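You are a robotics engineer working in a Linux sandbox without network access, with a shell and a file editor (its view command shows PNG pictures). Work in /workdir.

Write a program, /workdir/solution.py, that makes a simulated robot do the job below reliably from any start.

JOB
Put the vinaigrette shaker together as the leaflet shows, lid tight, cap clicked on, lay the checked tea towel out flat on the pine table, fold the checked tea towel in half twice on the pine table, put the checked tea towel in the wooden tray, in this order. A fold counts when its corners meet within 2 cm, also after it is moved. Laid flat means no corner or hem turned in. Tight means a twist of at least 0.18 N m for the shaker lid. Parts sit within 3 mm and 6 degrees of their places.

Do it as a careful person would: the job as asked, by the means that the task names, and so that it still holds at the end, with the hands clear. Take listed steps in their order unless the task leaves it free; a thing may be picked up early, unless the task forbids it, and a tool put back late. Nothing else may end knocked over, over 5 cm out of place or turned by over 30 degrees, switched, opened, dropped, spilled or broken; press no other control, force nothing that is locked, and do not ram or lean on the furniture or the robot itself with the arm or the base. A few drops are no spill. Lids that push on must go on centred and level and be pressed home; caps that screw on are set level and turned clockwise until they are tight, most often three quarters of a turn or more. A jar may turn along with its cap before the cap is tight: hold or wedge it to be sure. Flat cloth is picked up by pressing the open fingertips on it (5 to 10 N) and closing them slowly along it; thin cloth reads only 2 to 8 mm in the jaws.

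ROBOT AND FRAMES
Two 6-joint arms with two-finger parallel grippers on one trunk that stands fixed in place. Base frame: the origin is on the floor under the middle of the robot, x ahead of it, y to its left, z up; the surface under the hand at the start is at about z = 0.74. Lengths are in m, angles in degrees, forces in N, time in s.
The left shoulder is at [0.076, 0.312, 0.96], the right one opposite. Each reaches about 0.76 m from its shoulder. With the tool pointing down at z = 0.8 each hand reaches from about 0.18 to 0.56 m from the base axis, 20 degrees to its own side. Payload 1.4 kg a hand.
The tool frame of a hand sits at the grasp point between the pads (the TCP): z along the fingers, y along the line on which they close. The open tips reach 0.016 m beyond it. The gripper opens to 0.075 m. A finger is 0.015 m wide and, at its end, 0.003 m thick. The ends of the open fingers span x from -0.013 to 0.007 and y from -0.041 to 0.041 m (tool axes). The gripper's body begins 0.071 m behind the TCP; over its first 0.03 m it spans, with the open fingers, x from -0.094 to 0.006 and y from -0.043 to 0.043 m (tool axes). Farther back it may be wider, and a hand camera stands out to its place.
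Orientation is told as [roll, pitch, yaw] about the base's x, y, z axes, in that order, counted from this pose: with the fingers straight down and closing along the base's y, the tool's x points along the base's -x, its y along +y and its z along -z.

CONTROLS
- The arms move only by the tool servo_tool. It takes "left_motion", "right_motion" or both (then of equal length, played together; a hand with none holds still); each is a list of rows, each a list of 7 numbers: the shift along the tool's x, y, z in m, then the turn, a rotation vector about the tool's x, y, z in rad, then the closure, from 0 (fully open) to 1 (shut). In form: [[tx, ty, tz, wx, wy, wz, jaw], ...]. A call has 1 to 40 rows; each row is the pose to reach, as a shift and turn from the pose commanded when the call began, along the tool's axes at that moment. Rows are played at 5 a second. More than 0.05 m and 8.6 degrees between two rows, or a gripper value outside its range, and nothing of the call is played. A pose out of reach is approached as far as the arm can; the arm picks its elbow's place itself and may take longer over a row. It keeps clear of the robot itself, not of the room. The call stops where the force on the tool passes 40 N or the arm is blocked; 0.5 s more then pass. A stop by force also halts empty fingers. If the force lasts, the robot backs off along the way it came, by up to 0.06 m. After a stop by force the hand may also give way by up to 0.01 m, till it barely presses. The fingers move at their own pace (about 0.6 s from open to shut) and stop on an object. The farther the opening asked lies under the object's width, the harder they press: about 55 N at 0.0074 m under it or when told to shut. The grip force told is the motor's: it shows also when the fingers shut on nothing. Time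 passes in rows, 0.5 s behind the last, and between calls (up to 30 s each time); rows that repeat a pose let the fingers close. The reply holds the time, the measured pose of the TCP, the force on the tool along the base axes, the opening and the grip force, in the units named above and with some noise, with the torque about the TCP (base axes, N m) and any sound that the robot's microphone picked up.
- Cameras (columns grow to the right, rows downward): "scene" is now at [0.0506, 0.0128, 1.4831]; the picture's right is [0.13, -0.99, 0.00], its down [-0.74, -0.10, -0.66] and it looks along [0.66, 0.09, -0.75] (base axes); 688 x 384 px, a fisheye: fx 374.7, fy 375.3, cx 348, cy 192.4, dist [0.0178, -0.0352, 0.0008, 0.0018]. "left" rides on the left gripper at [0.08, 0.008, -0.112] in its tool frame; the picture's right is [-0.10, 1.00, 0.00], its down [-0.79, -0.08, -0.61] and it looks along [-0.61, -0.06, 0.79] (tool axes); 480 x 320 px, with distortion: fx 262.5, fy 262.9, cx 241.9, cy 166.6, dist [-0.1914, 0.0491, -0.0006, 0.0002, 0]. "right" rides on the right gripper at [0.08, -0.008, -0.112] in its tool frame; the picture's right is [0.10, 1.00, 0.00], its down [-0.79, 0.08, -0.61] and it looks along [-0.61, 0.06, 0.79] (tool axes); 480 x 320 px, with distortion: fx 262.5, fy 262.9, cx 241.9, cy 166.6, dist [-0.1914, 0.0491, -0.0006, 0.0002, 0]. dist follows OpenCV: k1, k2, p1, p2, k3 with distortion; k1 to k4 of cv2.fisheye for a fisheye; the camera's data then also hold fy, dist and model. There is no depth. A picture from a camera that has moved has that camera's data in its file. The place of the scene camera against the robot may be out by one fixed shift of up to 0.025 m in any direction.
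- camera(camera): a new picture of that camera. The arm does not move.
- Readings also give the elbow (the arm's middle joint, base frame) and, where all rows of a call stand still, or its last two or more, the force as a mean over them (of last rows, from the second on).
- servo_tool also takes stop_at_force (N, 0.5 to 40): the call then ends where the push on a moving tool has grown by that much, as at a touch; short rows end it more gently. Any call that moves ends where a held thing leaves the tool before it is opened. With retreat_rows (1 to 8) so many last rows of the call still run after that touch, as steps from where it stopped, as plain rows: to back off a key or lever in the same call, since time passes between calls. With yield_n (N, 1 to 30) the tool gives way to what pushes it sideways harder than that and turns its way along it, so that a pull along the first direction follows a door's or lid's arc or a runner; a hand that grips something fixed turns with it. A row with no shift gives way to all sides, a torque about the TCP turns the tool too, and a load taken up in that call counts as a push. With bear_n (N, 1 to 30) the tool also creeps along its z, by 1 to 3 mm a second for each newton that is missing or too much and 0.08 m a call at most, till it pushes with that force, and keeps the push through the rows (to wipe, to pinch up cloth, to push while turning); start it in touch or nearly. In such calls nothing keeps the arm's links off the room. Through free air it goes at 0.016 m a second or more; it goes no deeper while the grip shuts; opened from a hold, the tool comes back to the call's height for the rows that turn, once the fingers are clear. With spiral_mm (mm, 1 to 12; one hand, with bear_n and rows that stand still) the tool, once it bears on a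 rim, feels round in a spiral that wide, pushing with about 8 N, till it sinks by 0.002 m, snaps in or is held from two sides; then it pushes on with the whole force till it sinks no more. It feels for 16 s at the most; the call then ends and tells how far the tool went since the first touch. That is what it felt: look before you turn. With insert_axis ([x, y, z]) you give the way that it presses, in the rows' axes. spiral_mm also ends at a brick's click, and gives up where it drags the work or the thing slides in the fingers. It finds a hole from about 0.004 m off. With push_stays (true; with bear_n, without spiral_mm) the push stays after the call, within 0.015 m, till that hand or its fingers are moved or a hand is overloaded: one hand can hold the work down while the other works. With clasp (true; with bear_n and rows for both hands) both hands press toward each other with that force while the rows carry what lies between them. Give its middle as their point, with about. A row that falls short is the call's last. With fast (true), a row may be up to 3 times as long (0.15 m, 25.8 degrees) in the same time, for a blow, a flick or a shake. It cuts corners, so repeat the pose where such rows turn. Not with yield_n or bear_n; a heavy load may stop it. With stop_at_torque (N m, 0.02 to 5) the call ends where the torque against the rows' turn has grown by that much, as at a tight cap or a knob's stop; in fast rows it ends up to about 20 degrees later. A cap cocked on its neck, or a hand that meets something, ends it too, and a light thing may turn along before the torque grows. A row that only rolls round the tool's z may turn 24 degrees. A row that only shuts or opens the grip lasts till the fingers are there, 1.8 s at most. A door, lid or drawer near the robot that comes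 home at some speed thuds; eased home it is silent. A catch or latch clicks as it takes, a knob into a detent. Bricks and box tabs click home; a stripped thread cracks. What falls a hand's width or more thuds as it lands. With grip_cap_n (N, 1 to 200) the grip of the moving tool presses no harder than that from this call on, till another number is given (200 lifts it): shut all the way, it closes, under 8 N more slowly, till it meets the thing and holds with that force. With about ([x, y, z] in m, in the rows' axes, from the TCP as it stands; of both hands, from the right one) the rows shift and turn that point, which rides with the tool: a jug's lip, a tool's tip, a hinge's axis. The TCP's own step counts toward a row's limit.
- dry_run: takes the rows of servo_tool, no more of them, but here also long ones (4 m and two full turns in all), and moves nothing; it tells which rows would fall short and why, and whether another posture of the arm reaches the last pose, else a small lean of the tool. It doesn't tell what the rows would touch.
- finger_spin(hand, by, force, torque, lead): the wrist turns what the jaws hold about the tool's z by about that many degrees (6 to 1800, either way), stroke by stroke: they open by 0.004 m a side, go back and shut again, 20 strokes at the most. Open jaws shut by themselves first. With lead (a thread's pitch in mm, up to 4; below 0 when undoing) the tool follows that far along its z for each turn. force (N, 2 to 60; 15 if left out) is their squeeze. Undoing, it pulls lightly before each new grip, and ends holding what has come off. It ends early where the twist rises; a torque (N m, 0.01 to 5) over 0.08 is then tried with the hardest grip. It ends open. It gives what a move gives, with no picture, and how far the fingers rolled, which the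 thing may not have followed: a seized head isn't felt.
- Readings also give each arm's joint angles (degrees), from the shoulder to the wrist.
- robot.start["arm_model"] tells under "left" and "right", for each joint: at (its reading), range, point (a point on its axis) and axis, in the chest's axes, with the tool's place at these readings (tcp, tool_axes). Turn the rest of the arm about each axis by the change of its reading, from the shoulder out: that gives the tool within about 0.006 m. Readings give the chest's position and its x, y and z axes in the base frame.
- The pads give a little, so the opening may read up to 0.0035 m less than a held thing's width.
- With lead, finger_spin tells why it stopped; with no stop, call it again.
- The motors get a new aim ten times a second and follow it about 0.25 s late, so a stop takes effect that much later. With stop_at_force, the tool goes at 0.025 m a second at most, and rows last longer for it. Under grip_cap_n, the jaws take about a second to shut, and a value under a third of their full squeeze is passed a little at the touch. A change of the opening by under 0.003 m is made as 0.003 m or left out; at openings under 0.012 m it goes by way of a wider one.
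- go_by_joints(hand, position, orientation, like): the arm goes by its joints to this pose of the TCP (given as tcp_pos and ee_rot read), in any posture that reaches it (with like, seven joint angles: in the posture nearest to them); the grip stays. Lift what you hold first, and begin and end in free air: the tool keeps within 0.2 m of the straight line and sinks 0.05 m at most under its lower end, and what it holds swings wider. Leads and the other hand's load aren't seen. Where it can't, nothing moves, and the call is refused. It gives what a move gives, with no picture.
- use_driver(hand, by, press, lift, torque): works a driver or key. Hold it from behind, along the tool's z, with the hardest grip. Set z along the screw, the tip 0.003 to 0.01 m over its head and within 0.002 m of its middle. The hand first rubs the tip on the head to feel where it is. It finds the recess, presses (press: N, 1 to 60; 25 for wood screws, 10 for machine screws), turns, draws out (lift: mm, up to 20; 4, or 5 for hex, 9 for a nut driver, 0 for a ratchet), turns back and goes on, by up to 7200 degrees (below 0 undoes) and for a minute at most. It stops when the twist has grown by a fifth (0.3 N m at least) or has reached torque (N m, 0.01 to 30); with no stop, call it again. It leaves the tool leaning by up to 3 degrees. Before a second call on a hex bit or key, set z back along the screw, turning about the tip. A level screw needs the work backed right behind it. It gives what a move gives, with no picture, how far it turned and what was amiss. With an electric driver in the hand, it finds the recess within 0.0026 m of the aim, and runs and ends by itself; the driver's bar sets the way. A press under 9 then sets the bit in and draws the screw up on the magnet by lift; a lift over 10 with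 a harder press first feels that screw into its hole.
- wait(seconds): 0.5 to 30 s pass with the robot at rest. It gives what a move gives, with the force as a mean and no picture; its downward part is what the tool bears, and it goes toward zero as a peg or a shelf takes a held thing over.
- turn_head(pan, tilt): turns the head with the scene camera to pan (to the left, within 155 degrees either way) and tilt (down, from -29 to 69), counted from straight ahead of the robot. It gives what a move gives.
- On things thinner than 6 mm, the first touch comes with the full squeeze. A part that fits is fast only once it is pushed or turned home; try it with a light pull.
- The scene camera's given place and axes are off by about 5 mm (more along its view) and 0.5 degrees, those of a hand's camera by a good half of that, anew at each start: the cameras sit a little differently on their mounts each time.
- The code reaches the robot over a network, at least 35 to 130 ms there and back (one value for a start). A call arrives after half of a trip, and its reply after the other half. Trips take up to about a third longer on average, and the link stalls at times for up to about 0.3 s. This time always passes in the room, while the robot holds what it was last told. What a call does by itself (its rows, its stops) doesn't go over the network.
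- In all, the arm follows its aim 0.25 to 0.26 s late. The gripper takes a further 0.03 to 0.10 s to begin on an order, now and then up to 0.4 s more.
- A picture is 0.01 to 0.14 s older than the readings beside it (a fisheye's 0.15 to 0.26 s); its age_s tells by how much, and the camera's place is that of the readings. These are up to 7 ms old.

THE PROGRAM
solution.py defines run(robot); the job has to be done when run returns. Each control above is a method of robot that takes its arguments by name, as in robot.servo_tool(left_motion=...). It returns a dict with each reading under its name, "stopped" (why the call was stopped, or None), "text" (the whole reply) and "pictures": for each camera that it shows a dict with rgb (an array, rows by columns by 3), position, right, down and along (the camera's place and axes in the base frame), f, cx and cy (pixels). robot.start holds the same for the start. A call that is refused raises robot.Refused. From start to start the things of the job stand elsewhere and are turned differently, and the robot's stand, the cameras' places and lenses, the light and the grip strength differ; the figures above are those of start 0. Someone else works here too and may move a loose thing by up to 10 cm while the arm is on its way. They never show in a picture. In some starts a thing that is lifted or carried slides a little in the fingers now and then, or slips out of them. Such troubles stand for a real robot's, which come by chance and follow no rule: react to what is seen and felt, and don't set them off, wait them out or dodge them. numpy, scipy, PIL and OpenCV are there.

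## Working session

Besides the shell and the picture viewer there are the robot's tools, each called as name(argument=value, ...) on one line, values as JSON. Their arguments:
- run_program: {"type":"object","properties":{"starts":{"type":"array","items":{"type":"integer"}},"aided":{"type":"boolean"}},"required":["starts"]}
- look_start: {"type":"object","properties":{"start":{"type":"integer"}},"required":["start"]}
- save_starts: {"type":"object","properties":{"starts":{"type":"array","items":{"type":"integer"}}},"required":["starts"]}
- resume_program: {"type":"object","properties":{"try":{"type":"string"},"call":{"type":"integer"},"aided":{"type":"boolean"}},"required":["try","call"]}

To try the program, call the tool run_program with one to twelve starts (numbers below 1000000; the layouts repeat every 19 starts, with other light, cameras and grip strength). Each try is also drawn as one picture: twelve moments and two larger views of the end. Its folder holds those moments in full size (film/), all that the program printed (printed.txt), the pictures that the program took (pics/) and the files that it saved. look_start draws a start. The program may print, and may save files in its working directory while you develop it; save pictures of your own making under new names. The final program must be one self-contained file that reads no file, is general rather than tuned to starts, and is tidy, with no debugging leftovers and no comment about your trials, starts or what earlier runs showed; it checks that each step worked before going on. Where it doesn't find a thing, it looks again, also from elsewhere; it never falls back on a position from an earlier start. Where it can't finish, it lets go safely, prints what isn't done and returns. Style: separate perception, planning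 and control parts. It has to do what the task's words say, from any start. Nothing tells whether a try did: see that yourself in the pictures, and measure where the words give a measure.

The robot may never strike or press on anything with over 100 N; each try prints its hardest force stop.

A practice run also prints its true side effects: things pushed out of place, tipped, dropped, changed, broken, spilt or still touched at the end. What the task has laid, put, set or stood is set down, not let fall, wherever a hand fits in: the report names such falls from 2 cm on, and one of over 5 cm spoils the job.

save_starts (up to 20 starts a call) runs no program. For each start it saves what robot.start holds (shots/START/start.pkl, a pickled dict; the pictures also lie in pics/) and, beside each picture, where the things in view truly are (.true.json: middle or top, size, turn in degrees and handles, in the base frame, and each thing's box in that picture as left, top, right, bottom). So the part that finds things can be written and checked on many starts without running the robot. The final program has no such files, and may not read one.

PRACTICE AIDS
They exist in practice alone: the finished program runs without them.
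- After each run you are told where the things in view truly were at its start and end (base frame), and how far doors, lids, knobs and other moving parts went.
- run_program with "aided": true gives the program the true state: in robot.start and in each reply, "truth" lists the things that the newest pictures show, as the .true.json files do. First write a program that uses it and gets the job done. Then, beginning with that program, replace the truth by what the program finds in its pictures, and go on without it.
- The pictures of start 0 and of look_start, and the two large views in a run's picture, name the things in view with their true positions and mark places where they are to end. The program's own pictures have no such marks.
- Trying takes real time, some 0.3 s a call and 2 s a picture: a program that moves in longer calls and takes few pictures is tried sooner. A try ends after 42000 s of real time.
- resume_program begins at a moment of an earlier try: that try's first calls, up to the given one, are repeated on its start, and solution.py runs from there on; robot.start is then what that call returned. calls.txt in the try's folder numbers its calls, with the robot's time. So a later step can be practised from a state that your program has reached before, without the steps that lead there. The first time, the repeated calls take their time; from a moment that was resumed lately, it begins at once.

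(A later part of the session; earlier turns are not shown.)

```bash
cd /workdir/dev; cat > e2.py <<'E'
from env import *
L=load_log('136_start201',False)
for n in list(range(385,408))+[628,629,630,631,632,633,634,745,746,747]:
    name,a,r=L['calls'][n-1]
    if name=='camera': continue
    print(n,[ (k,len(v)) for k,v in a.items() if 'motion' in k], r['right_tcp_pos'], r['right_ee_rot'], r['right_joint angles'], r['right_force'])
E
python3 e2.py; sed -n '/^class Chain/,$p' src/10_geometry.py
```

```text
386 [('left_motion', 7), ('right_motion', 7)] [0.5397, -0.2689, 0.8838] [5.1, -4.4, -34.3] [0.1, 55.3, 0.0, 44.9, 73.3, 88.3, 34.3] [0.2, -0.9, -1.3]
387 [('left_motion', 20), ('right_motion', 20)] [0.1927, -0.2728, 1.1192] [36.4, -26.0, -59.8] [-8.5, -50.6, 0.0, 107.2, 80.0, 84.5, 44.8] [0.2, 1.6, 1.7]
388 [('left_motion', 3), ('right_motion', 3)] [0.1969, -0.2752, 1.1221] [36.5, -28.7, -58.7] [-6.7, -50.7, 0.0, 107.2, 78.5, 86.4, 43.8] [0.5, 0.4, -0.6]
389 [('left_motion', 3), ('right_motion', 3)] [0.2013, -0.2804, 1.1173] [34.0, -29.1, -57.0] [-8.3, -49.0, 0.0, 107.3, 78.4, 86.3, 41.2] [0.0, 4.9, -0.6]
391 [('left_motion', 9), ('right_motion', 9)] [0.1566, -0.2768, 1.1185] [33.3, -34.1, -52.1] [0.0, -56.9, 0.0, 106.2, 84.5, 91.9, 40.9] [0.4, 2.2, 1.5]
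393 [('left_motion', 38), ('right_motion', 38)] [0.1534, -0.2775, 1.1131] [32.0, -33.1, -52.2] [-0.8, -56.9, 0.0, 106.8, 85.5, 91.8, 40.9] [0.4, 2.3, 2.2]
395 [('left_motion', 40), ('right_motion', 40)] [0.1492, -0.2776, 1.108] [31.2, -31.3, -53.3] [-1.7, -57.0, 0.0, 107.2, 86.8, 91.5, 42.1] [-0.5, 2.3, 2.0]
396 [('right_motion', 3)] [0.1497, -0.2811, 1.1069] [30.6, -31.5, -54.4] [-3.1, -57.0, 0.0, 107.4, 86.9, 91.9, 41.8] [-0.6, 0.0, 0.9]
397 [('right_motion', 40)] [0.1496, -0.2815, 1.1067] [30.6, -31.5, -54.8] [-3.5, -57.0, 0.0, 107.4, 86.9, 91.8, 41.7] [0.5, 0.1, 1.9]
398 [('right_motion', 3)] [0.1496, -0.2815, 1.1066] [30.6, -31.5, -54.8] [-3.5, -57.1, 0.0, 107.4, 86.9, 91.8, 41.7] [0.8, -0.2, 1.0]
399 [('right_motion', 40)] [0.1496, -0.2816, 1.1065] [30.6, -31.5, -54.8] [-3.7, -57.1, 0.0, 107.4, 86.9, 91.8, 41.6] [0.7, -0.4, 1.0]
400 [('right_motion', 3)] [0.1496, -0.2817, 1.1064] [30.5, -31.5, -54.8] [-3.7, -57.1, 0.0, 107.4, 86.9, 91.8, 41.6] [0.3, 0.3, 2.4]
401 [('right_motion', 40)] [0.1494, -0.2819, 1.1054] [30.5, -31.4, -54.9] [-3.8, -57.2, 0.0, 107.7, 86.9, 91.8, 41.6] [-0.1, 0.4, 2.0]
402 [('left_motion', 3)] [0.1494, -0.2819, 1.1053] [30.4, -31.4, -54.9] [-3.9, -57.2, 0.0, 107.7, 86.9, 91.8, 41.6] [0.9, 0.3, 1.7]
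403 [('left_motion', 18)] [0.1493, -0.282, 1.1049] [30.4, -31.3, -55.0] [-3.9, -57.2, 0.0, 107.8, 86.9, 91.8, 41.6] [0.3, 0.2, 1.2]
405 [('right_motion', 40)] [0.1493, -0.282, 1.105] [30.4, -31.3, -55.0] [-3.9, -57.2, 0.0, 107.8, 86.9, 91.8, 41.6] [0.2, 0.9, 2.0]
406 [('right_motion', 3)] [0.1493, -0.2821, 1.1049] [30.3, -31.3, -55.0] [-4.0, -57.2, 0.0, 107.8, 86.9, 91.8, 41.6] [0.1, -0.9, 2.2]
407 [('right_motion', 25)] [0.1493, -0.2839, 1.1047] [30.2, -31.6, -55.6] [-4.5, -57.3, 0.0, 107.8, 87.0, 92.1, 41.5] [0.6, -0.8, 0.7]
629 [('right_motion', 40)] [0.1377, -0.2925, 1.0503] [26.7, -24.9, -67.8] [-8.8, -63.1, 0.0, 119.9, 87.6, 95.1, 51.3] [0.2, 0.0, 0.8]
630 [('right_motion', 3)] [0.1377, -0.2925, 1.0502] [26.7, -24.9, -67.8] [-8.8, -63.1, 0.0, 120.0, 87.6, 95.1, 51.3] [-0.2, -0.5, 1.5]
631 [('right_motion', 24)] [0.1377, -0.2923, 1.0501] [26.7, -24.8, -67.7] [-8.8, -63.1, 0.0, 120.0, 87.6, 95.1, 51.3] [0.7, -0.4, 1.0]
632 [('right_motion', 3)] [0.1376, -0.2923, 1.05] [26.7, -24.8, -67.7] [-8.8, -63.1, 0.0, 120.0, 87.6, 95.1, 51.3] [-0.8, -0.7, 1.7]
633 [('right_motion', 13)] [0.1911, -0.5029, 0.9929] [-0.1, -13.1, -40.9] [-56.7, -9.0, 0.0, 109.1, 67.3, 86.6, -15.4] [-0.3, 1.6, -1.3]
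745 [('left_motion', 3), ('right_motion', 3)] [0.1923, -0.2999, 1.1423] [-43.1, -11.5, 96.3] [20.0, -51.8, 0.0, 103.2, 84.3, 91.1, -72.2] [0.4, 2.5, 0.8]
746 [('left_motion', 3), ('right_motion', 3)] [0.1928, -0.3026, 1.1281] [-40.8, -9.9, 96.1] [17.9, -52.1, 0.0, 106.1, 84.3, 90.3, -74.7] [0.7, 4.2, 1.2]
class Chain:
    """The kinematics of one arm, with its joints' stiffness and friction."""

    LOW = np.array([-148.0, -88, 35, -88, -88, -118])
    HIGH = np.array([148.0, 118, 175, 88, 88, 118])
    AXES = np.array([[0.0, 0, 1], [0, 1, 0], [0, 1, 0], [0, 1, 0], [0, 0, 1], [1, 0, 0]])
    LINKS = np.array([[0.02, 0, 0], [0, 0, 0.264], [0.245, 0, 0.06], [0.074, 0, 0], [0, 0, 0],
                      [0.1663, 0, -0.044]])
    ZERO = np.array([0.0, 0, 90, 0, 0, 0])
    FLANGE = np.array([[0.0, 0, 1], [0, 1, 0], [-1, 0, 0]])
    WRIST = np.array([-0.044, 0, -0.1663])
    STIFFNESS = np.radians([80.0, 75, 80, 14, 10, 10])
    HAND_BALLS = np.array([[-0.044, 0, -0.125], [-0.044, 0, -0.085], [-0.035, 0, -0.045], [-0.015, 0, -0.005],
                           [0.08, 0, -0.112]])
    RADII = vec([0.06] * 2, [0.046] * 5, [0.065] * 3, 0.035, 0.055, 0.048, 0.04, 0.025, 0.025)

    def __init__(self, side):
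        self.base = vec(0.06, 0.3 * side, 0.96)

    def frames(self, q):
        """The tool's pose, and a point on each joint's axis with that axis."""
        p, R, points, axes = self.base, np.eye(3), [], []
        for axis, angle, link in zip(self.AXES, q - self.ZERO, self.LINKS):
            points.append(p)
            axes.append(R @ axis)
            R = R @ rotation(axis * angle)
            p = p + R @ link
        return Pose(p, R @ self.FLANGE), np.array(points), np.array(axes)

    def forward(self, q):
        return self.frames(q)[0]

    def balls(self, q):
        """The centres of the balls, of RADII, that enclose forearm, wrist and hand."""
        pose, points, axes = self.frames(q)
        return np.vstack([np.linspace(points[2], points[3], 8)[:7], np.linspace(points[3], points[4], 3),
                          points[4] + 0.07 * axes[4], pose.to_base(self.HAND_BALLS)])

    def inverse(self, pose):
        """The joint angles for a pose, or None where it is too far away."""
        wrist = pose.to_base(self.WRIST) - self.base
        pan = bearing(wrist)
        local = rotation(-UP * pan) @ pose.R
        yaw = math.asin(min(max(local[1, 2], -1), 1))
        pitch = math.atan2(-local[2, 2], local[0, 2])
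        hand = rotation((0, math.degrees(pitch), 0)) @ rotation(UP * math.degrees(yaw))
        rest = hand.T @ local @ self.FLANGE.T
        out = math.hypot(wrist[0], wrist[1]) - 0.02 - 0.074 * math.cos(pitch)
        up = wrist[2] + 0.074 * math.sin(pitch)
        upper, fore = 0.264, math.hypot(0.245, 0.06)
        cosine = (out * out + up * up - upper * upper - fore * fore) / (2 * upper * fore)
        if abs(cosine) > 1:
            return None
        bend = math.acos(cosine)
        shoulder = math.atan2(out, up) - math.atan2(fore * math.sin(bend), upper + fore * cosine)
        elbow = bend + math.atan2(0.06, 0.245)
        return np.degrees([math.radians(pan), shoulder, elbow, pitch - shoulder - elbow + math.pi / 2,
                           yaw, math.atan2(rest[2, 1], rest[1, 1])])

    def true_pose(self, q, errors):
        """Where the tool is at a reading, given six joint offsets and the base's shift (mm)."""
        return self.forward(q + errors[:6] + self._sag(q)).shifted(errors[6:9] / 1000)

    def reading_for(self, pose, errors):
        q = self.inverse(pose.shifted(-errors[6:9] / 1000))
        return None if q is None else q - errors[:6] - self._sag(q - errors[:6])

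    @staticmethod
    def _sag(q):
        """The wrist droops as the hand is held out."""
        return vec(0, 0, 0, 0.65 * math.sin(math.radians(q[1] + q[2] + q[3])), 0, 0)

    def margin(self, q):
        return -99.0 if q is None else min((q - self.LOW).min(), (self.HIGH - q).min())

    def deflection(self, q, force):
        """How far the joints' aims have to lead for the tool to push with this force."""
        pose, points, axes = self.frames(q)
        return np.cross(axes, pose.p - points) @ force / self.STIFFNESS

    def play(self, q):
        """How far each joint trails its aim by friction. The shoulder's grows with its load."""
        pose, points, axes = self.frames(q)
        lever = np.cross(points[[2, 3, 5]] - points[1], -UP) @ axes[1]
        load = abs(lever @ (10.8, 7.1, 13.0))
        return vec(0.42, 0.33 + 0.11 * load, 0.88, 0.85, 0.7, 0.8)
```

```bash
cd /workdir/dev; cat src/30_planning.py
```

```text
# ======================================================================================
# Planning
# ======================================================================================

WIDEST = 0.075
OVERHEAD = 0.935
PLATFORM_FRONT, PLATFORM_TOP = 0.137, 0.89


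def box_points(x, y, z):
    """Points all over the faces of a box, given its three ranges."""
    points = np.stack(np.meshgrid(*(np.linspace(*span, int((span[1] - span[0]) / 0.012) + 2) for span in (x, y, z))), -1)
    inner = np.zeros(points.shape[:3], bool)
    inner[1:-1, 1:-1, 1:-1] = True
    return points[~inner]


BODY_BOXES = [((-0.095, 0.012), (-0.08, 0.08), (-0.16, -0.066)), ((0.02, 0.095), (-0.022, 0.022), (-0.14, -0.097))]
BODY_POINTS = np.vstack([box_points(*box) for box in BODY_BOXES])
SNUG_BOXES = [((-0.095, 0.008), (-0.045, 0.045), (-0.16, -0.07)), ((-0.08, -0.008), (-0.08, 0.08), (-0.14, -0.09)), BODY_BOXES[1]]
SNUG_POINTS = np.vstack([box_points(*box) for box in SNUG_BOXES])[::3]
BODY_CORNERS = np.array([corner for box in SNUG_BOXES for corner in itertools.product(*box)])


def gripper_points(gap):
    """Points on the gripper, in the tool frame. Each finger is a wedge that widens backward."""
    fingers = []
    for z in np.arange(0.016, -0.066, -0.008):
        back = np.interp(z, (-0.065, -0.022, 0, 0.016), (-0.09, -0.04, -0.02, -0.009))
        for x in np.linspace(back, 0.006, int(-back / 0.009) + 2):
            fingers += [(x, side * (gap / 2 + out), z) for side in (-1, 1) for out in (0, 0.003 + 0.28 * (0.016 - z))]
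    return np.vstack([fingers, BODY_POINTS])


def platform_gaps(points):
    return np.maximum(points[:, 0] - PLATFORM_FRONT, points[:, 2] - PLATFORM_TOP)


class Room:
    """What a gripper has to keep clear of."""

    def __init__(self, layout, parts, heap=True):
        heights = layout.heights * (layout.heights > BOARD_HEIGHT)
        if heap:
            depth = WORKTOP.cell * ndimage.distance_transform_edt(layout.heap)
            heights = np.maximum(heights, np.minimum(2 * depth, 0.075))
        self.layout = layout
        points = np.vstack([WORKTOP.points(TABLE + heights)[heights > 0]] + [part.surface() for part in parts])
        self.tree, self.plan = cKDTree(points), cKDTree(points[:, :2])

    def distance(self, points):
        """How far the nearest of the points is from anything but the table, up to 3 cm."""
        return min(self.tree.query(points, distance_upper_bound=0.03)[0].min(), platform_gaps(points).min(), 0.03)

    def clearance(self, pose, gap):
        """The same for a gripper. Its fingertips may come near the table, the rest of it not."""
        local = gripper_points(gap)
        points = pose.to_base(local)
        over = points[:, 2] - TABLE - BOARD_HEIGHT * (self.layout.board.distance(points) < 0)
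        return min(self.distance(points), (over + 0.008 * (local[:, 2] > -0.01)).min())

    def elbow_room(self, places):
        """The level distance of places from the nearest thing."""
        return self.plan.query(np.asarray(places)[..., :2])[0]


def body_gaps(balls):
    """How much room an arm's balls have before the robot keeps them from its own platform and trunk."""
    x, y, z = balls.T
    beyond = np.array([[x - 0.181, z - 0.854], [x, abs(y) - 0.2]])
    return np.linalg.norm(np.maximum(beyond, 0), axis=1).min(0) - Chain.RADII


def arm_gaps(postures):
    """The room between the two arms at {arm: joint angles}: for each ball of one, and for the grippers' bodies."""
    these, those = (arm.chain.balls(q) for arm, q in postures.items())
    this, that = (arm.chain.forward(q) for arm, q in postures.items())
    points = that.to_local(this.to_base(SNUG_POINTS))
    beyond = [abs(points - np.mean(box, 1)) - np.ptp(box, axis=1) / 2 for box in SNUG_BOXES]
    bodies = [(norm(np.maximum(each, 0)) + np.minimum(each.max(1), 0)).min() for each in beyond]
    return vec((norm(these[:, None] - those) - Chain.RADII[:, None] - Chain.RADII).min(0), bodies)


def arm_gap(arms, poses):
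    """The least room between the two arms at {arm: Pose}; an arm that is not named stays where it is."""
    return arm_gaps({arm: arm.joints_for(poses[arm]) if arm in poses else arm.goal for arm in arms}).min()


def leant_into_reach(arm, pose, margin=5, about=None):
    """The pose, leant about its TCP or another point no more than it takes for the arm to reach it; or None."""
    side = np.cross(heading(arm.outward(pose.p)), UP)
    for lean in sorted(range(-39, 121, 3), key=abs):
        leant = pose.turned(rotation(side * lean), pose.p if about is None else about)
        if arm.margin(leant) > margin:
            return leant
    return None


def reaching(arm, point, yaw=None, lean=0.0):
    """A pose at a point, as near to this yaw and outward lean as the arm can do."""
    out = arm.outward(point)
    yaw = out if yaw is None else out + np.clip(wrap(yaw - out), -100, 100)
    pose = leant_into_reach(arm, Pose(vec(point), tool_axes(yaw, lean, out)))
    if pose is None:
        raise Trouble(f"the {arm.name} arm does not reach {np.round(point, 2)}")
    return pose


def overhead(arm, pose, height=OVERHEAD):
    """The pose, raised to a height at which the hand passes over everything."""
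    raised = Pose(at_height(pose.p, max(pose.p[2], height)), pose.R)
    return leant_into_reach(arm, raised) or reaching(arm, raised.p)


def parking(arm):
    return Pose(vec(0.2, 0.5 * arm.side, 1.0), tool_axes(40 * arm.side, 10))


def board_viewpoints(arm, board):
    """Poses, high over the parts, from which a hand's camera sees the board in varied ways."""
    x, y = board.centre
    if arm.side > 0:
        places = [(0.24, y + 0.02, 0.94, 0), (x - 0.02, y + 0.09, 0.94, -80), (0.44, y - 0.02, 0.95, -110),
                  (x - 0.02, y - 0.09, 0.94, 75), (0.26, y - 0.17, 0.97, 40), (0.40, y - 0.2, 0.96, 70)]
    else:
        places = [(0.23, y - 0.17, 0.96, 25), (0.26, y - 0.24, 0.94, 65), (0.36, y - 0.20, 0.95, 95),
                  (0.42, y - 0.27, 0.93, 125), (0.34, y - 0.36, 0.98, 90)]
    return [reaching(arm, vec(point), yaw) for *point, yaw in places]


def tray_viewpoints(arm, tray):
    x, y = tray.centre
    places = [(x + 0.02, y - 0.02, 0.95, 40), (x + 0.09, y, 0.96, -10), (x, y - 0.03, 0.95, -95)]
    return [reaching(arm, vec(point), yaw) for *point, yaw in places]


def search_viewpoints(arm, board, wide):
    """Poses from which the camera covers where the parts may be; `wide` gives other ones."""
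    y = board.centre[1]
    if wide:
        places = [(0.3, y + 0.16, 1.0, 30), (0.48, y + 0.1, 0.97, -60), (0.5, y - 0.1, 0.97, 0),
                  (0.42, y - 0.27, 0.97, -30), (0.27, y - 0.25, 0.97, -100), (0.27, y - 0.05, 0.97, 60)]
    else:
        places = [(0.3, y + 0.05, 0.97, -60), (0.47, y, 0.96, -20), (0.45, y - 0.17, 0.96, -40), (0.3, y - 0.17, 0.97, 30)]
    return [reaching(arm, vec(point), yaw) for *point, yaw in places]


def close_viewpoints(arm, part, room):
    """Two poses from which the camera sees a part from close by and from different sides: end on, if a small one lies."""
    point = vec(np.clip(part.middle[0], 0.26, 0.5), part.middle[1], max(part.surface()[:, 2].max() + 0.07, 0.86))
    poses, yaws = [], arm.outward(point) + vec(-45, 45)
    if 45 < part.tilt < 135 and not part.kind.tall:
        yaws = bearing(part.axis) + vec(0, 180)
    for yaw in yaws:
        choices = [reaching(arm, point + UP * rise, yaw) for rise in (0, 0.04, 0.08)]
        poses.append(next((pose for pose in choices if room.clearance(pose, WIDEST) > 0.025), choices[-1]))
    return poses


@dataclass
class Grasp:
    """How a kind of part is taken: the TCP's height over its foot, and the squeeze."""
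    height: float
    force: float


GRASPS = {BOTTLE: Grasp(0.105, 35), STRAINER: Grasp(0.0245, 20), LID: Grasp(0.02, 45), CAP: Grasp(0.02, 40),
          OPEN_SHAKER: Grasp(0.105, 35), SHAKER: Grasp(LID_SEAT + 0.02, 45)}


def gap_for(kind):
    return min(2 * kind.radius + 0.022, WIDEST)


def awkwardness(arm, pose, room, gap, rise=0.04, sink=0.0):
    """The cost of a pose that is come at from above, and aimed under by `sink` to press; infinite where it can't be used."""
    poses = (pose, pose.raised(rise))
    margin = min(arm.margin(each) for each in poses)
    clearance = min(room.clearance(each, gap) for each in poses) if margin > 3 else 0
    if clearance < 0.005:
        return math.inf
    q = arm.joints_for(pose)
    spare = body_gaps(arm.chain.balls(q) - UP * sink).min()
    if spare < -0.004:
        return math.inf
    return 3 * max(1 - margin / 15, 0) + 4 * max(1 - clearance / 0.02, 0) + 6 * max(1 - spare / (0.03 - 0.7 * sink), 0) + abs(q[5]) / 120


def best(options):
    """The choice of the cheapest (cost, choice), or None if none can be used."""
    cost, choice = min(options, key=lambda option: option[0], default=(math.inf, None))
    return choice if cost < math.inf else None


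def spun(pose, angle):
    return Pose(pose.p, pose.R @ rotation(UP * angle))


def plan_grasp(arm, part, room):
    """The tool's pose for taking a part that stands or leans, or None."""
    options, gap = [], gap_for(part.kind)
    for (lean, aside), spin in itertools.product([(lean, 0) for lean in range(-30, 31, 10)] + [(-35, 0.005)], range(0, 360, 15)):
        tips = Pose(vec(aside, 0, GRASPS[part.kind].height - 0.01), tool_axes(0, lean))
        pose = spun(part.pose, spin).then(tips.backed(0.01))
        options.append((awkwardness(arm, pose, room, gap) + abs(lean) / 8 + 1000 * aside + 8 * abs(pose.R[2, 1]), pose))
    return best(options)


def plan_placing(arm, grip, goal, room, roll=None, step=5):
    """The tool's pose that puts a part, held at `grip` in the tool frame, in the place of `goal`.

    The part is round, so the tool may be anywhere about it: by choice at this wrist roll.
    """
    options = []
    for spin in range(0, 360, step):
        pose = goal.pose.turned(rotation(UP * spin), goal.middle).then(grip.inverse())
        cost = awkwardness(arm, pose, room, gap_for(goal.kind))
        if roll is not None and cost < math.inf:
            cost += abs(arm.joints_for(pose)[5] - roll) / 8
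        options.append((cost, pose))
    return best(options)


def free_places(arm, room, radius, clear):
    """Level places, in easy reach, for a foot of this radius, with their costs: `clear` off all else is best."""
    layout = room.layout
    points = Grid((0.27, 0.52), (-0.15, 0.55), 0.01).points(TABLE).reshape(-1, 3)
    edge, space = layout.board.distance(points), room.elbow_room(points)
    points[edge < 0, 2] += BOARD_HEIGHT
    reach = norm((points - arm.chain.base)[:, :2])
    usable = (abs(edge) > radius + 0.012) & (space > radius + 0.025) & (reach < 0.42) & (reach > 0.26)
    usable &= layout.at(points, grown(layout.bare, -22)) > 0
    costs = 40 * np.maximum(clear - space, 0) + 8 * abs(reach - 0.34)
    return points[usable], costs[usable]


def sites(arm, room, part):
    """A few places, the best first, on which to stand a part for the work: on the pine by choice, where it shows best."""
    points, costs = free_places(arm, room, BOTTLE.radius, 0.11)
    left_of_board = points[:, 1] > room.layout.board.centre[1]
    costs = costs + (0.7 if part.kind.tall else 2) * (points[:, 2] > TABLE) + 0.7 * left_of_board + 2 * norm((points - part.middle)[:, :2])
    for _ in range(3):
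        yield (site := points[np.argmin(costs)])
        costs = costs + 10 * (norm(points - site) < 0.08)


def plan_stand(arm, room):
    """Where the shaker is to end: beyond the board from where the towel will lie."""
    points, costs = free_places(arm, room, BOTTLE.radius, 0.11)
    return best(zip(costs + 20 * abs(room.layout.board.centre[1] + 0.24 - points[:, 1]), points))


def standing(kind, foot):
    return Part(kind, Pose(vec(foot), np.eye(3)))


@dataclass
class Move:
    """How a part is taken, how it is to lie afterward, and the tool's pose that sets it down so."""
    grasp: Pose
    goal: Part
    placing: Pose


def fallen_grasps(arm, part, room, pitches, wanted):
    """The usable (cost, grasp) choices across a fallen part, cheapest first.

    At a positive pitch the fingers point toward its foot.
    """
    kind, options = part.kind, []
    height = 0.07 if kind.tall else 0.013 if part.tilt < 120 else min(0.013, kind.height - 0.013)
    ways = [bearing(-part.axis)] if part.tilt < 170 else range(0, 360, 30)
    for pitch, way, side in itertools.product(pitches, ways, (0, 180)):
        pose = Pose(part.at(height), tool_axes(way + side, pitch, way)).backed(0 if kind.tall else 0.009)
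        options.append((awkwardness(arm, pose, room, gap_for(kind)) + abs(pitch - wanted) / 20, pose))
    return sorted((option for option in options if option[0] < math.inf), key=lambda option: option[0])


def turned_in_hand(part, grasp, turn, place):
    """The part, taken with a grasp, turned by a rotation vector and set down on a place."""
    pose = grasp.then(grip_on(part, grasp))
    return resting(Part(part.kind, pose.turned(rotation(turn), pose.p)), place)


def raisings(arm, part, site, room):
    """The (cost, Move) choices that stand a fallen part on the site, or turn it at least a quarter toward that."""
    for cost, grasp in fallen_grasps(arm, part, room, range(30, 61, 5), 50)[:20]:
        for most in (105,) if part.kind.tall else (105, 97, 90) if part.kind is STRAINER else (105, 90, 78):
            goal = turned_in_hand(part, grasp, unit(np.cross(UP, grasp.R[:, 2])) * min(part.tilt, most), site)
            if placing := plan_placing(arm, grip_on(part, grasp), goal, room, step=20):
                yield cost + awkwardness(arm, placing, room, gap_for(part.kind)) + (105 - most) / 4, Move(grasp, goal, placing)
                break


def relayings(arm, part, site, room):
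    """The (cost, Move) choices that lay a lying part where, and turn it so that, it is easily raised."""
    kind, (points, costs) = part.kind, free_places(arm, room, 0.045, 0.1)
    for (cost, grasp), point in itertools.product(fallen_grasps(arm, part, room, range(-40, 41, 10), 0)[:3], points[np.argsort(costs)][:60:6]):
        for turn in (90, -90, 135, -135, 180):
            goal = turned_in_hand(part, grasp, UP * (arm.outward(point) + turn - bearing(part.axis)), point)
            placing = goal.pose.then(grip_on(part, grasp).inverse())
            level = len({room.layout.board.distance(goal.at(share * kind.height)) < 0.005 for share in (0, 0.5, 1)}) == 1
            if level and room.distance(goal.surface()) > 0.015 and awkwardness(arm, placing, room, gap_for(kind)) < 4:
                for later, _ in itertools.islice(raisings(arm, goal, site, room), 1):
                    yield cost + later, Move(grasp, goal, placing)


def plan_raising(arm, part, room):
    """The next Move toward standing a fallen part up, or None."""
    for site in sites(arm, room, part):
        options = list(raisings(arm, part, site, room))
        if not any(cost < (5 if part.kind.tall else 16 if part.tilt < 170 else math.inf) for cost, _ in options):
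            options += [(cost + 1, move) for cost, move in itertools.islice(relayings(arm, part, site, room), 8 if part.kind.tall else 2)]
        if options:
            return best(options)
    return None


STROKE, THREAD_PITCH = 105, 0.004
MEETING = vec(0.36, 0.22, 0.99)


def screwing_grasp(arm, point, way=1):
    """The pose at a point from which the wrist has its whole stroke to turn clockwise, or back if `way` is -1."""
    return reaching(arm, point, arm.outward(point) + way * STROKE)


def screwing(arm, centre, angle):
    """The poses that turn what the tool holds clockwise about an upright, as far as the arm can."""
    poses = []
    for turned in np.linspace(0, angle, math.ceil(abs(angle) / 5) + 1)[1:]:
        pose = arm.target.turned(rotation(-UP * turned), centre).raised(-THREAD_PITCH * max(turned, 0) / 360)
        if arm.margin(pose) < 3:
            break
        poses.append(pose)
    return poses


def bottle_hold(arm, shaker):
    """The level pose in which this arm holds the bottle that hangs from its lid."""
    point = shaker.at(0.025)
    return Pose(point, tool_axes(arm.outward(point), 90))
```

```bash
cd /workdir/runs; t(){ awk -F'[][]' -v a=$2 -v b=$3 '($2>=a && $2<=b) || (p && $0 !~ /^\[/){print; p=1; next}{p=0}' 136_start$1/trace.txt | grep -v -E "settle|checkpoint|carry|aim " | cut -c1-200; echo; }; t 190 504 538; t 193 824 862; t 200 498 537; t 204 845 891
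```

```text
[506] flap [-23, 11, -4] {2: [-16, -9, 7], 3: [-16, -13, 14]}
[508] flap [-34, 3, -4] {2: [-16, -11, 6], 3: [-16, -15, 13]}
[508] both? 0 0.0026 [2, 5, 63, 70]
[515] pressed [([-1, 3, 3], (8.1))]
[519] level [[-26, -17, -9, -9, -6]]
[522] pinched [('left', 0.0025, -95, 8, 'holds c2 at [ -40. -216.    8.]')]
[525] hanging [[265, -193, 39], [259, -198, 46], [247, -162, 389], [251, -171, 389]] []
[525] hangs uv [[18, -31], [12, -36], [0, 0], [4, -9]] z [39, 46, 389, 389] max 352
[527] lower [(np.True_, 83, [11, 209, 0], {}), (np.True_, 91, [20, -33, 0], {0: [8, -1, 1], 1: [1, 0, 1]})]
[529] over 11 [5, 3] true [[-8 0] [1 6] [2 4]] z [1 1 29 36] max 37
[538] checked 1168 [[177 189] [254 253]] 18 0 [[-10 1] [-6 -1] [-4 -2]] z [1 1 5 10] max 11

[826] flap [-23, 1, -4] {0: [-17, -15, 1], 1: [-13, -4, -8]}
[828] flap [-28, 7, -4] {0: [-19, -14, 3], 1: [-14, -4, -8]}
[828] both? -5 0.0024 [1, 9, 50, 61]
[835] pressed [([1, -1, 3], (9.5))]
[837] level [[-16, -15, -3]]
[840] pinched [('left', 0.0025, -94, 8, 'holds c1 at [ -43. -204.    2.]')]
[843] hanging [[252, -163, 392], [254, -151, 383], [268, -199, 39], [286, -197, 49]] []
[843] hangs uv [[0, 0], [2, 12], [16, -36], [34, -34]] z [392, 383, 39, 49] max 355
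[845] lower [(np.True_, 99, [17, 207, 0], {}), (np.True_, 105, [26, -29, 0], {2: [1, 4, 15], 3: [13, -3, 1]})]
[847] over 11 [-7, 16] true [[-11 9] [-2 25] [-4 16]] z [1 17 24 40] max 42
[850] over 7 [1, 8] true [[6 14] [-10 10] [2 8]] z [1 16 18 34] max 34
[853] over 7 [-5, 6] true [[0 12] [-11 11] [-3 4]] z [1 16 18 34] max 33
[862] checked 1877 [[184 188] [252 260]] 18 -4 [[-15 19] [-23 21] [-14 8]] z [1 6 7 13] max 32

[500] flap [-27, 4, -4] {2: [-19, -18, 2], 3: [-20, -14, 16]}
[502] flap [-35, 12, -4] {2: [-22, -15, 5], 3: [-21, -16, 15]}
[502] both? -8 0.0026 [1, 2, 63, 73]
[503]    > right hand out of reach, approached as far as the arm can: row 4 (row 4: the arm would meet the robot's body; short by 0.008 m and 1.0 degrees)
[509] pressed [([-1, 0, 3], (10.7))]
[514] level [[-26, -18, -14, -13, -11, -2]]
[517] pinched [('left', 0.0019, -97, 8, 'holds c2 at [ -41. -216.   30.]')]
[520] hanging [[259, -202, 32], [259, -204, 34], [250, -179, 383], [254, -190, 384]] []
[520] hangs uv [[5, -12], [5, -14], [-4, 11], [0, 0]] z [32, 34, 383, 384] max 352
[522] lower [(np.True_, 87, [27, 235, 0], {}), (np.True_, 87, [19, -8, 0], {0: [12, -2, 1], 1: [-1, 5, 1]})]
[524] over 11 [-12, 20] true [[-12 8] [-8 13] [-8 15]] z [1 1 33 46] max 48
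[527] over 3 [-16, 15] true [[-12 8] [-12 9] [-10 11]] z [1 1 33 46] max 47
[530] over -7 [-16, 17] true [[-12 8] [-10 11] [-8 12]] z [1 1 31 44] max 45
[533] over -16 [-13, 16] true [[-12 8] [-9 11] [-7 12]] z [1 1 32 45] max 46
[536] over -25 [-12, 17] true [[-11 8] [-7 11] [-5 13]] z [1 1 32 45] max 46
[537] TROUBLE 1179 the corners of the second fold do not come to meet ['lay_upper_half']

[847] flap [-23, -11, -4] {0: [-18, -13, -9], 1: [-12, -17, 3]}
[849] flap [-32, -6, -4] {0: [-19, -14, -10], 1: [-13, -19, 2]}
[849] both? 6 0.0029 [11, 14, 50, 62]
[856] pressed [([-1, 1, 2], (9.1))]
[860] level [[-29, -20, -14, -12, -5]]
[863] pinched [('left', 0.0029, -89, 8, 'holds c0 at [ -36. -207.    3.]')]
[866] hanging [[245, -189, 383], [248, -206, 383], [264, -228, 33], [262, -219, 41]] []
[866] hangs uv [[0, 0], [3, -17], [19, -39], [17, -30]] z [383, 383, 33, 41] max 353
[868] lower [(np.True_, 87, [3, 226, 0], {}), (np.True_, 99, [16, -17, 0], {2: [4, -2, 1], 3: [-5, 9, 1]})]
[870] over 11 [5, 11] true [[7 -11] [13 6] [23 -1]] z [1 1 27 37] max 43
[873] over 14 [13, 9] true [[7 -11] [20 4] [32 -4]] z [1 1 28 37] max 48
[876] over 22 [9, 8] true [[8 -11] [15 3] [29 -5]] z [1 1 28 37] max 46
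[879] over 28 [10, 10] true [[7 -11] [14 5] [30 -4]] z [1 1 28 38] max 48
[882] over 34 [-5, 3] true [[-8 13] [-9 12] [7 2]] z [1 2 23 33] max 37
[891] checked 1988 [[196 195] [251 251]] 14 3 [[9 -7] [-13 15] [0 1]] z [1 1 6 11] max 32
```

```bash
cd /workdir/dev; python3 q.py 5 0.8 136_start193:826-862 136_start200:500-537 136_start204:847-891
```

```text
33
```

View /workdir/view/a.png

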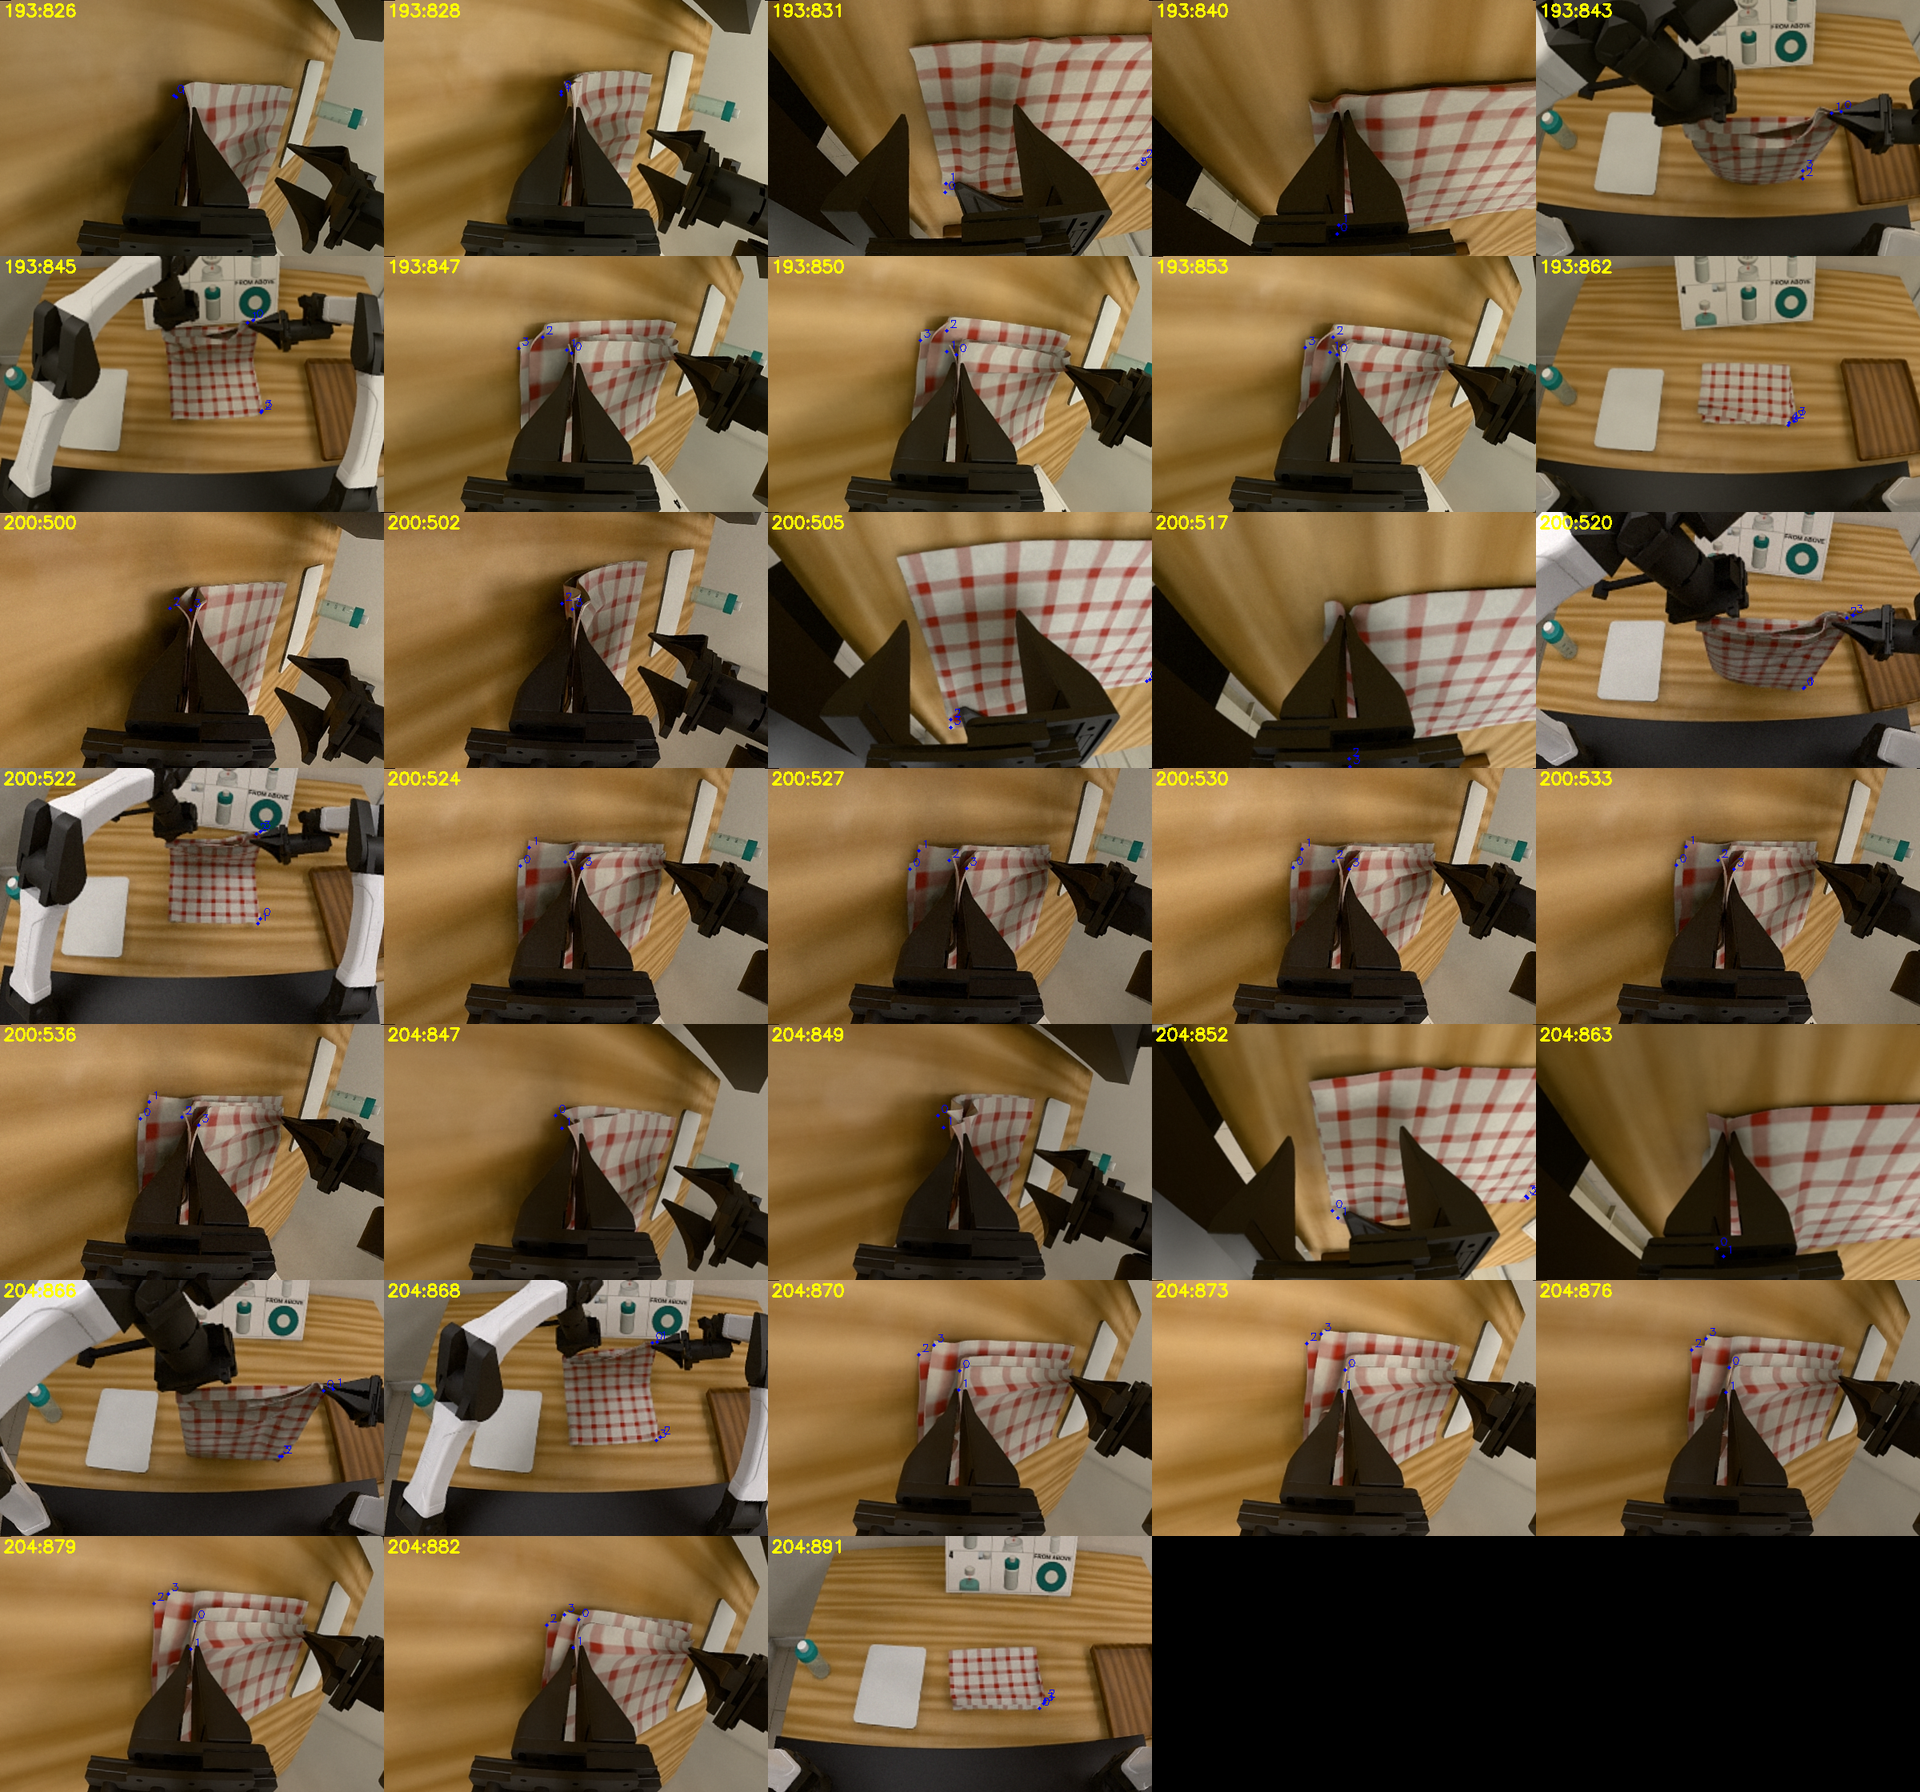

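```bash
cd /workdir/dev; cat > e3.py <<'E'
"""signed F1 offsets (upper minus lower) at each moment"""
import re,glob,sys,numpy as np,ast
for f in sorted(g for p in sys.argv[1:] for g in glob.glob(f'../runs/{p}*/trace.txt')):
    ls=open(f).read().split('\n'); 
    for i,l in enumerate(ls):
        if ' lay1 ' not in l: continue
        flat=[x for x in ls[:i] if ' laid ' in x][-1]
        c=np.array([float(x) for x in re.findall(r'-?\d\.\d*',flat.split('top')[1])[1:]]).reshape(4,3)
        o=np.argsort(c[:,0]); near=o[:2][np.argsort(c[o[:2],1])]; far=o[2:][np.argsort(c[o[2:],1])]
        get=lambda w:np.array(ast.literal_eval(re.search(r'\[\[.*?\]\]',[x for x in ls[:i] if f' {w} [[' in x][-1]).group()))
        h,d=get('hanging'),get('down')
        bal=[x.split()[3] for x in ls[i-45:i] if ' balance ' in x]
        ck=next(x for x in ls[i:] if ' checked ' in x)
        print(f.split('/')[2][9:],'bal',bal,'hang',*(h[p[0]]-h[p[1]] for p in (near,far)),'z',h[np.r_[near,far],2],'down',*((d[p[0]]-d[p[1]]) for p in (near,far)),'x',d[np.r_[near,far],0],'|',' '.join(ck.split()[3:]))
E
python3 e3.py 136 135
```

```text
190 bal ['6', '5'] hang [  1 -10  10] [  6 -11  -2] z [44 34 27 29] down [0 2 2] [ -5 -10   3] x [227 227 576 581] | [[361 358] [248 250]] 5 -6 near [1 2] far [-4 -9] z [1 3 1 4]
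191 bal ['-2', '2'] hang [-10 -43   7] [-9  1 -2] z [36 29 33 35] down [-2 -4  7] [ -8 -12  -1] x [229 231 580 588] | [[362 359] [247 249]] 7 -5 near [-3 -4] far [7 12] z [3 10 1 2]
191 bal ['1', '0'] hang [-17 -19   4] [-12   1  -3] z [32 28 25 28] down [-7 -9  4] [-12 -12  -3] x [222 229 573 585] | [[361 362] [247 248]] 10 -6 near [-5 -11] far [10 13] z [3 7 1 5]
192 bal ['-2', '-2'] hang [ -3 -12   2] [  3 -11   0] z [32 30 26 26] down [ 1 -5  1] [ -3 -10   9] x [233 232 585 588] | [[361 356] [247 248]] 5 -5 near [1 -6] far [-1 -10] z [1 2 1 10]
193 bal ['-3', '2'] hang [ -9 -23   5] [ -8 -19   3] z [37 32 54 51] down [ -5 -12   0] [ -7 -12   8] x [238 243 589 596] | [[360 357] [249 248]] 5 -4 near [4 13] far [-6 -11] z [1 1 1 9]
194 bal ['-2', '-1'] hang [ -9 -51   5] [ -8 -24   5] z [44 39 40 35] down [-1 -6  4] [-5 -7 13] x [234 235 583 588] | [[361 360] [248 250]] 4 -6 near [0 -6] far [-3 -5] z [1 5 1 14]
200 bal ['1', '-1'] hang [  0 -21   4] [-2  0 -2] z [49 45 36 38] down [ 3 -7  0] [-3 -7  0] x [225 222 575 578] | [[362 361] [249 247]] 5 -7 near [2 -4] far [2 7] z [1 2 1 2]
204 bal ['-6', '0'] hang [  2 -10  11] [  3  -4 -10] z [41 30 37 47] down [ 5 -7  5] [  0 -10   4] x [223 218 574 574] | [[364 363] [249 250]] 7 0 near [10 -7] far [5 -5] z [2 6 11 14]
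```

```bash
cd /workdir/dev; python3 - <<'E'
from env import *
from v9 import mark
ims=[]
for r in ('136_start191','136_start193','136_start204','136_start192'):
    L=load_log(r)
    for l in L['lines']:
        if ' lay1 ' in l:
            n=int(l[1:l.index(']')]); vs=[v for v in L['views'] if v.fisheye]; k=max(i for i,v in enumerate(vs) if v.call<=n)
            hv=[v for v in L['views'] if not v.fisheye and v.call<=n]
            for v in (hv[-4],hv[-1]):
                im=v.rgb[40:240,90:390]; im=cv2.resize(im,(660,440),interpolation=cv2.INTER_CUBIC); cv2.putText(im,f"{r[9:]}:{v.call}",(4,24),0,0.9,(255,255,0),2); ims.append(im)
            for v in vs[k:k+2]:
                im=cv2.resize(mark(v)[140:320,230:500],(660,440),interpolation=cv2.INTER_CUBIC); cv2.putText(im,f"{r[9:]}:{v.call}",(4,24),0,0.9,(255,255,0),2); ims.append(im)
show(ims,4,0.75)
E
```

```text
(no output)
```

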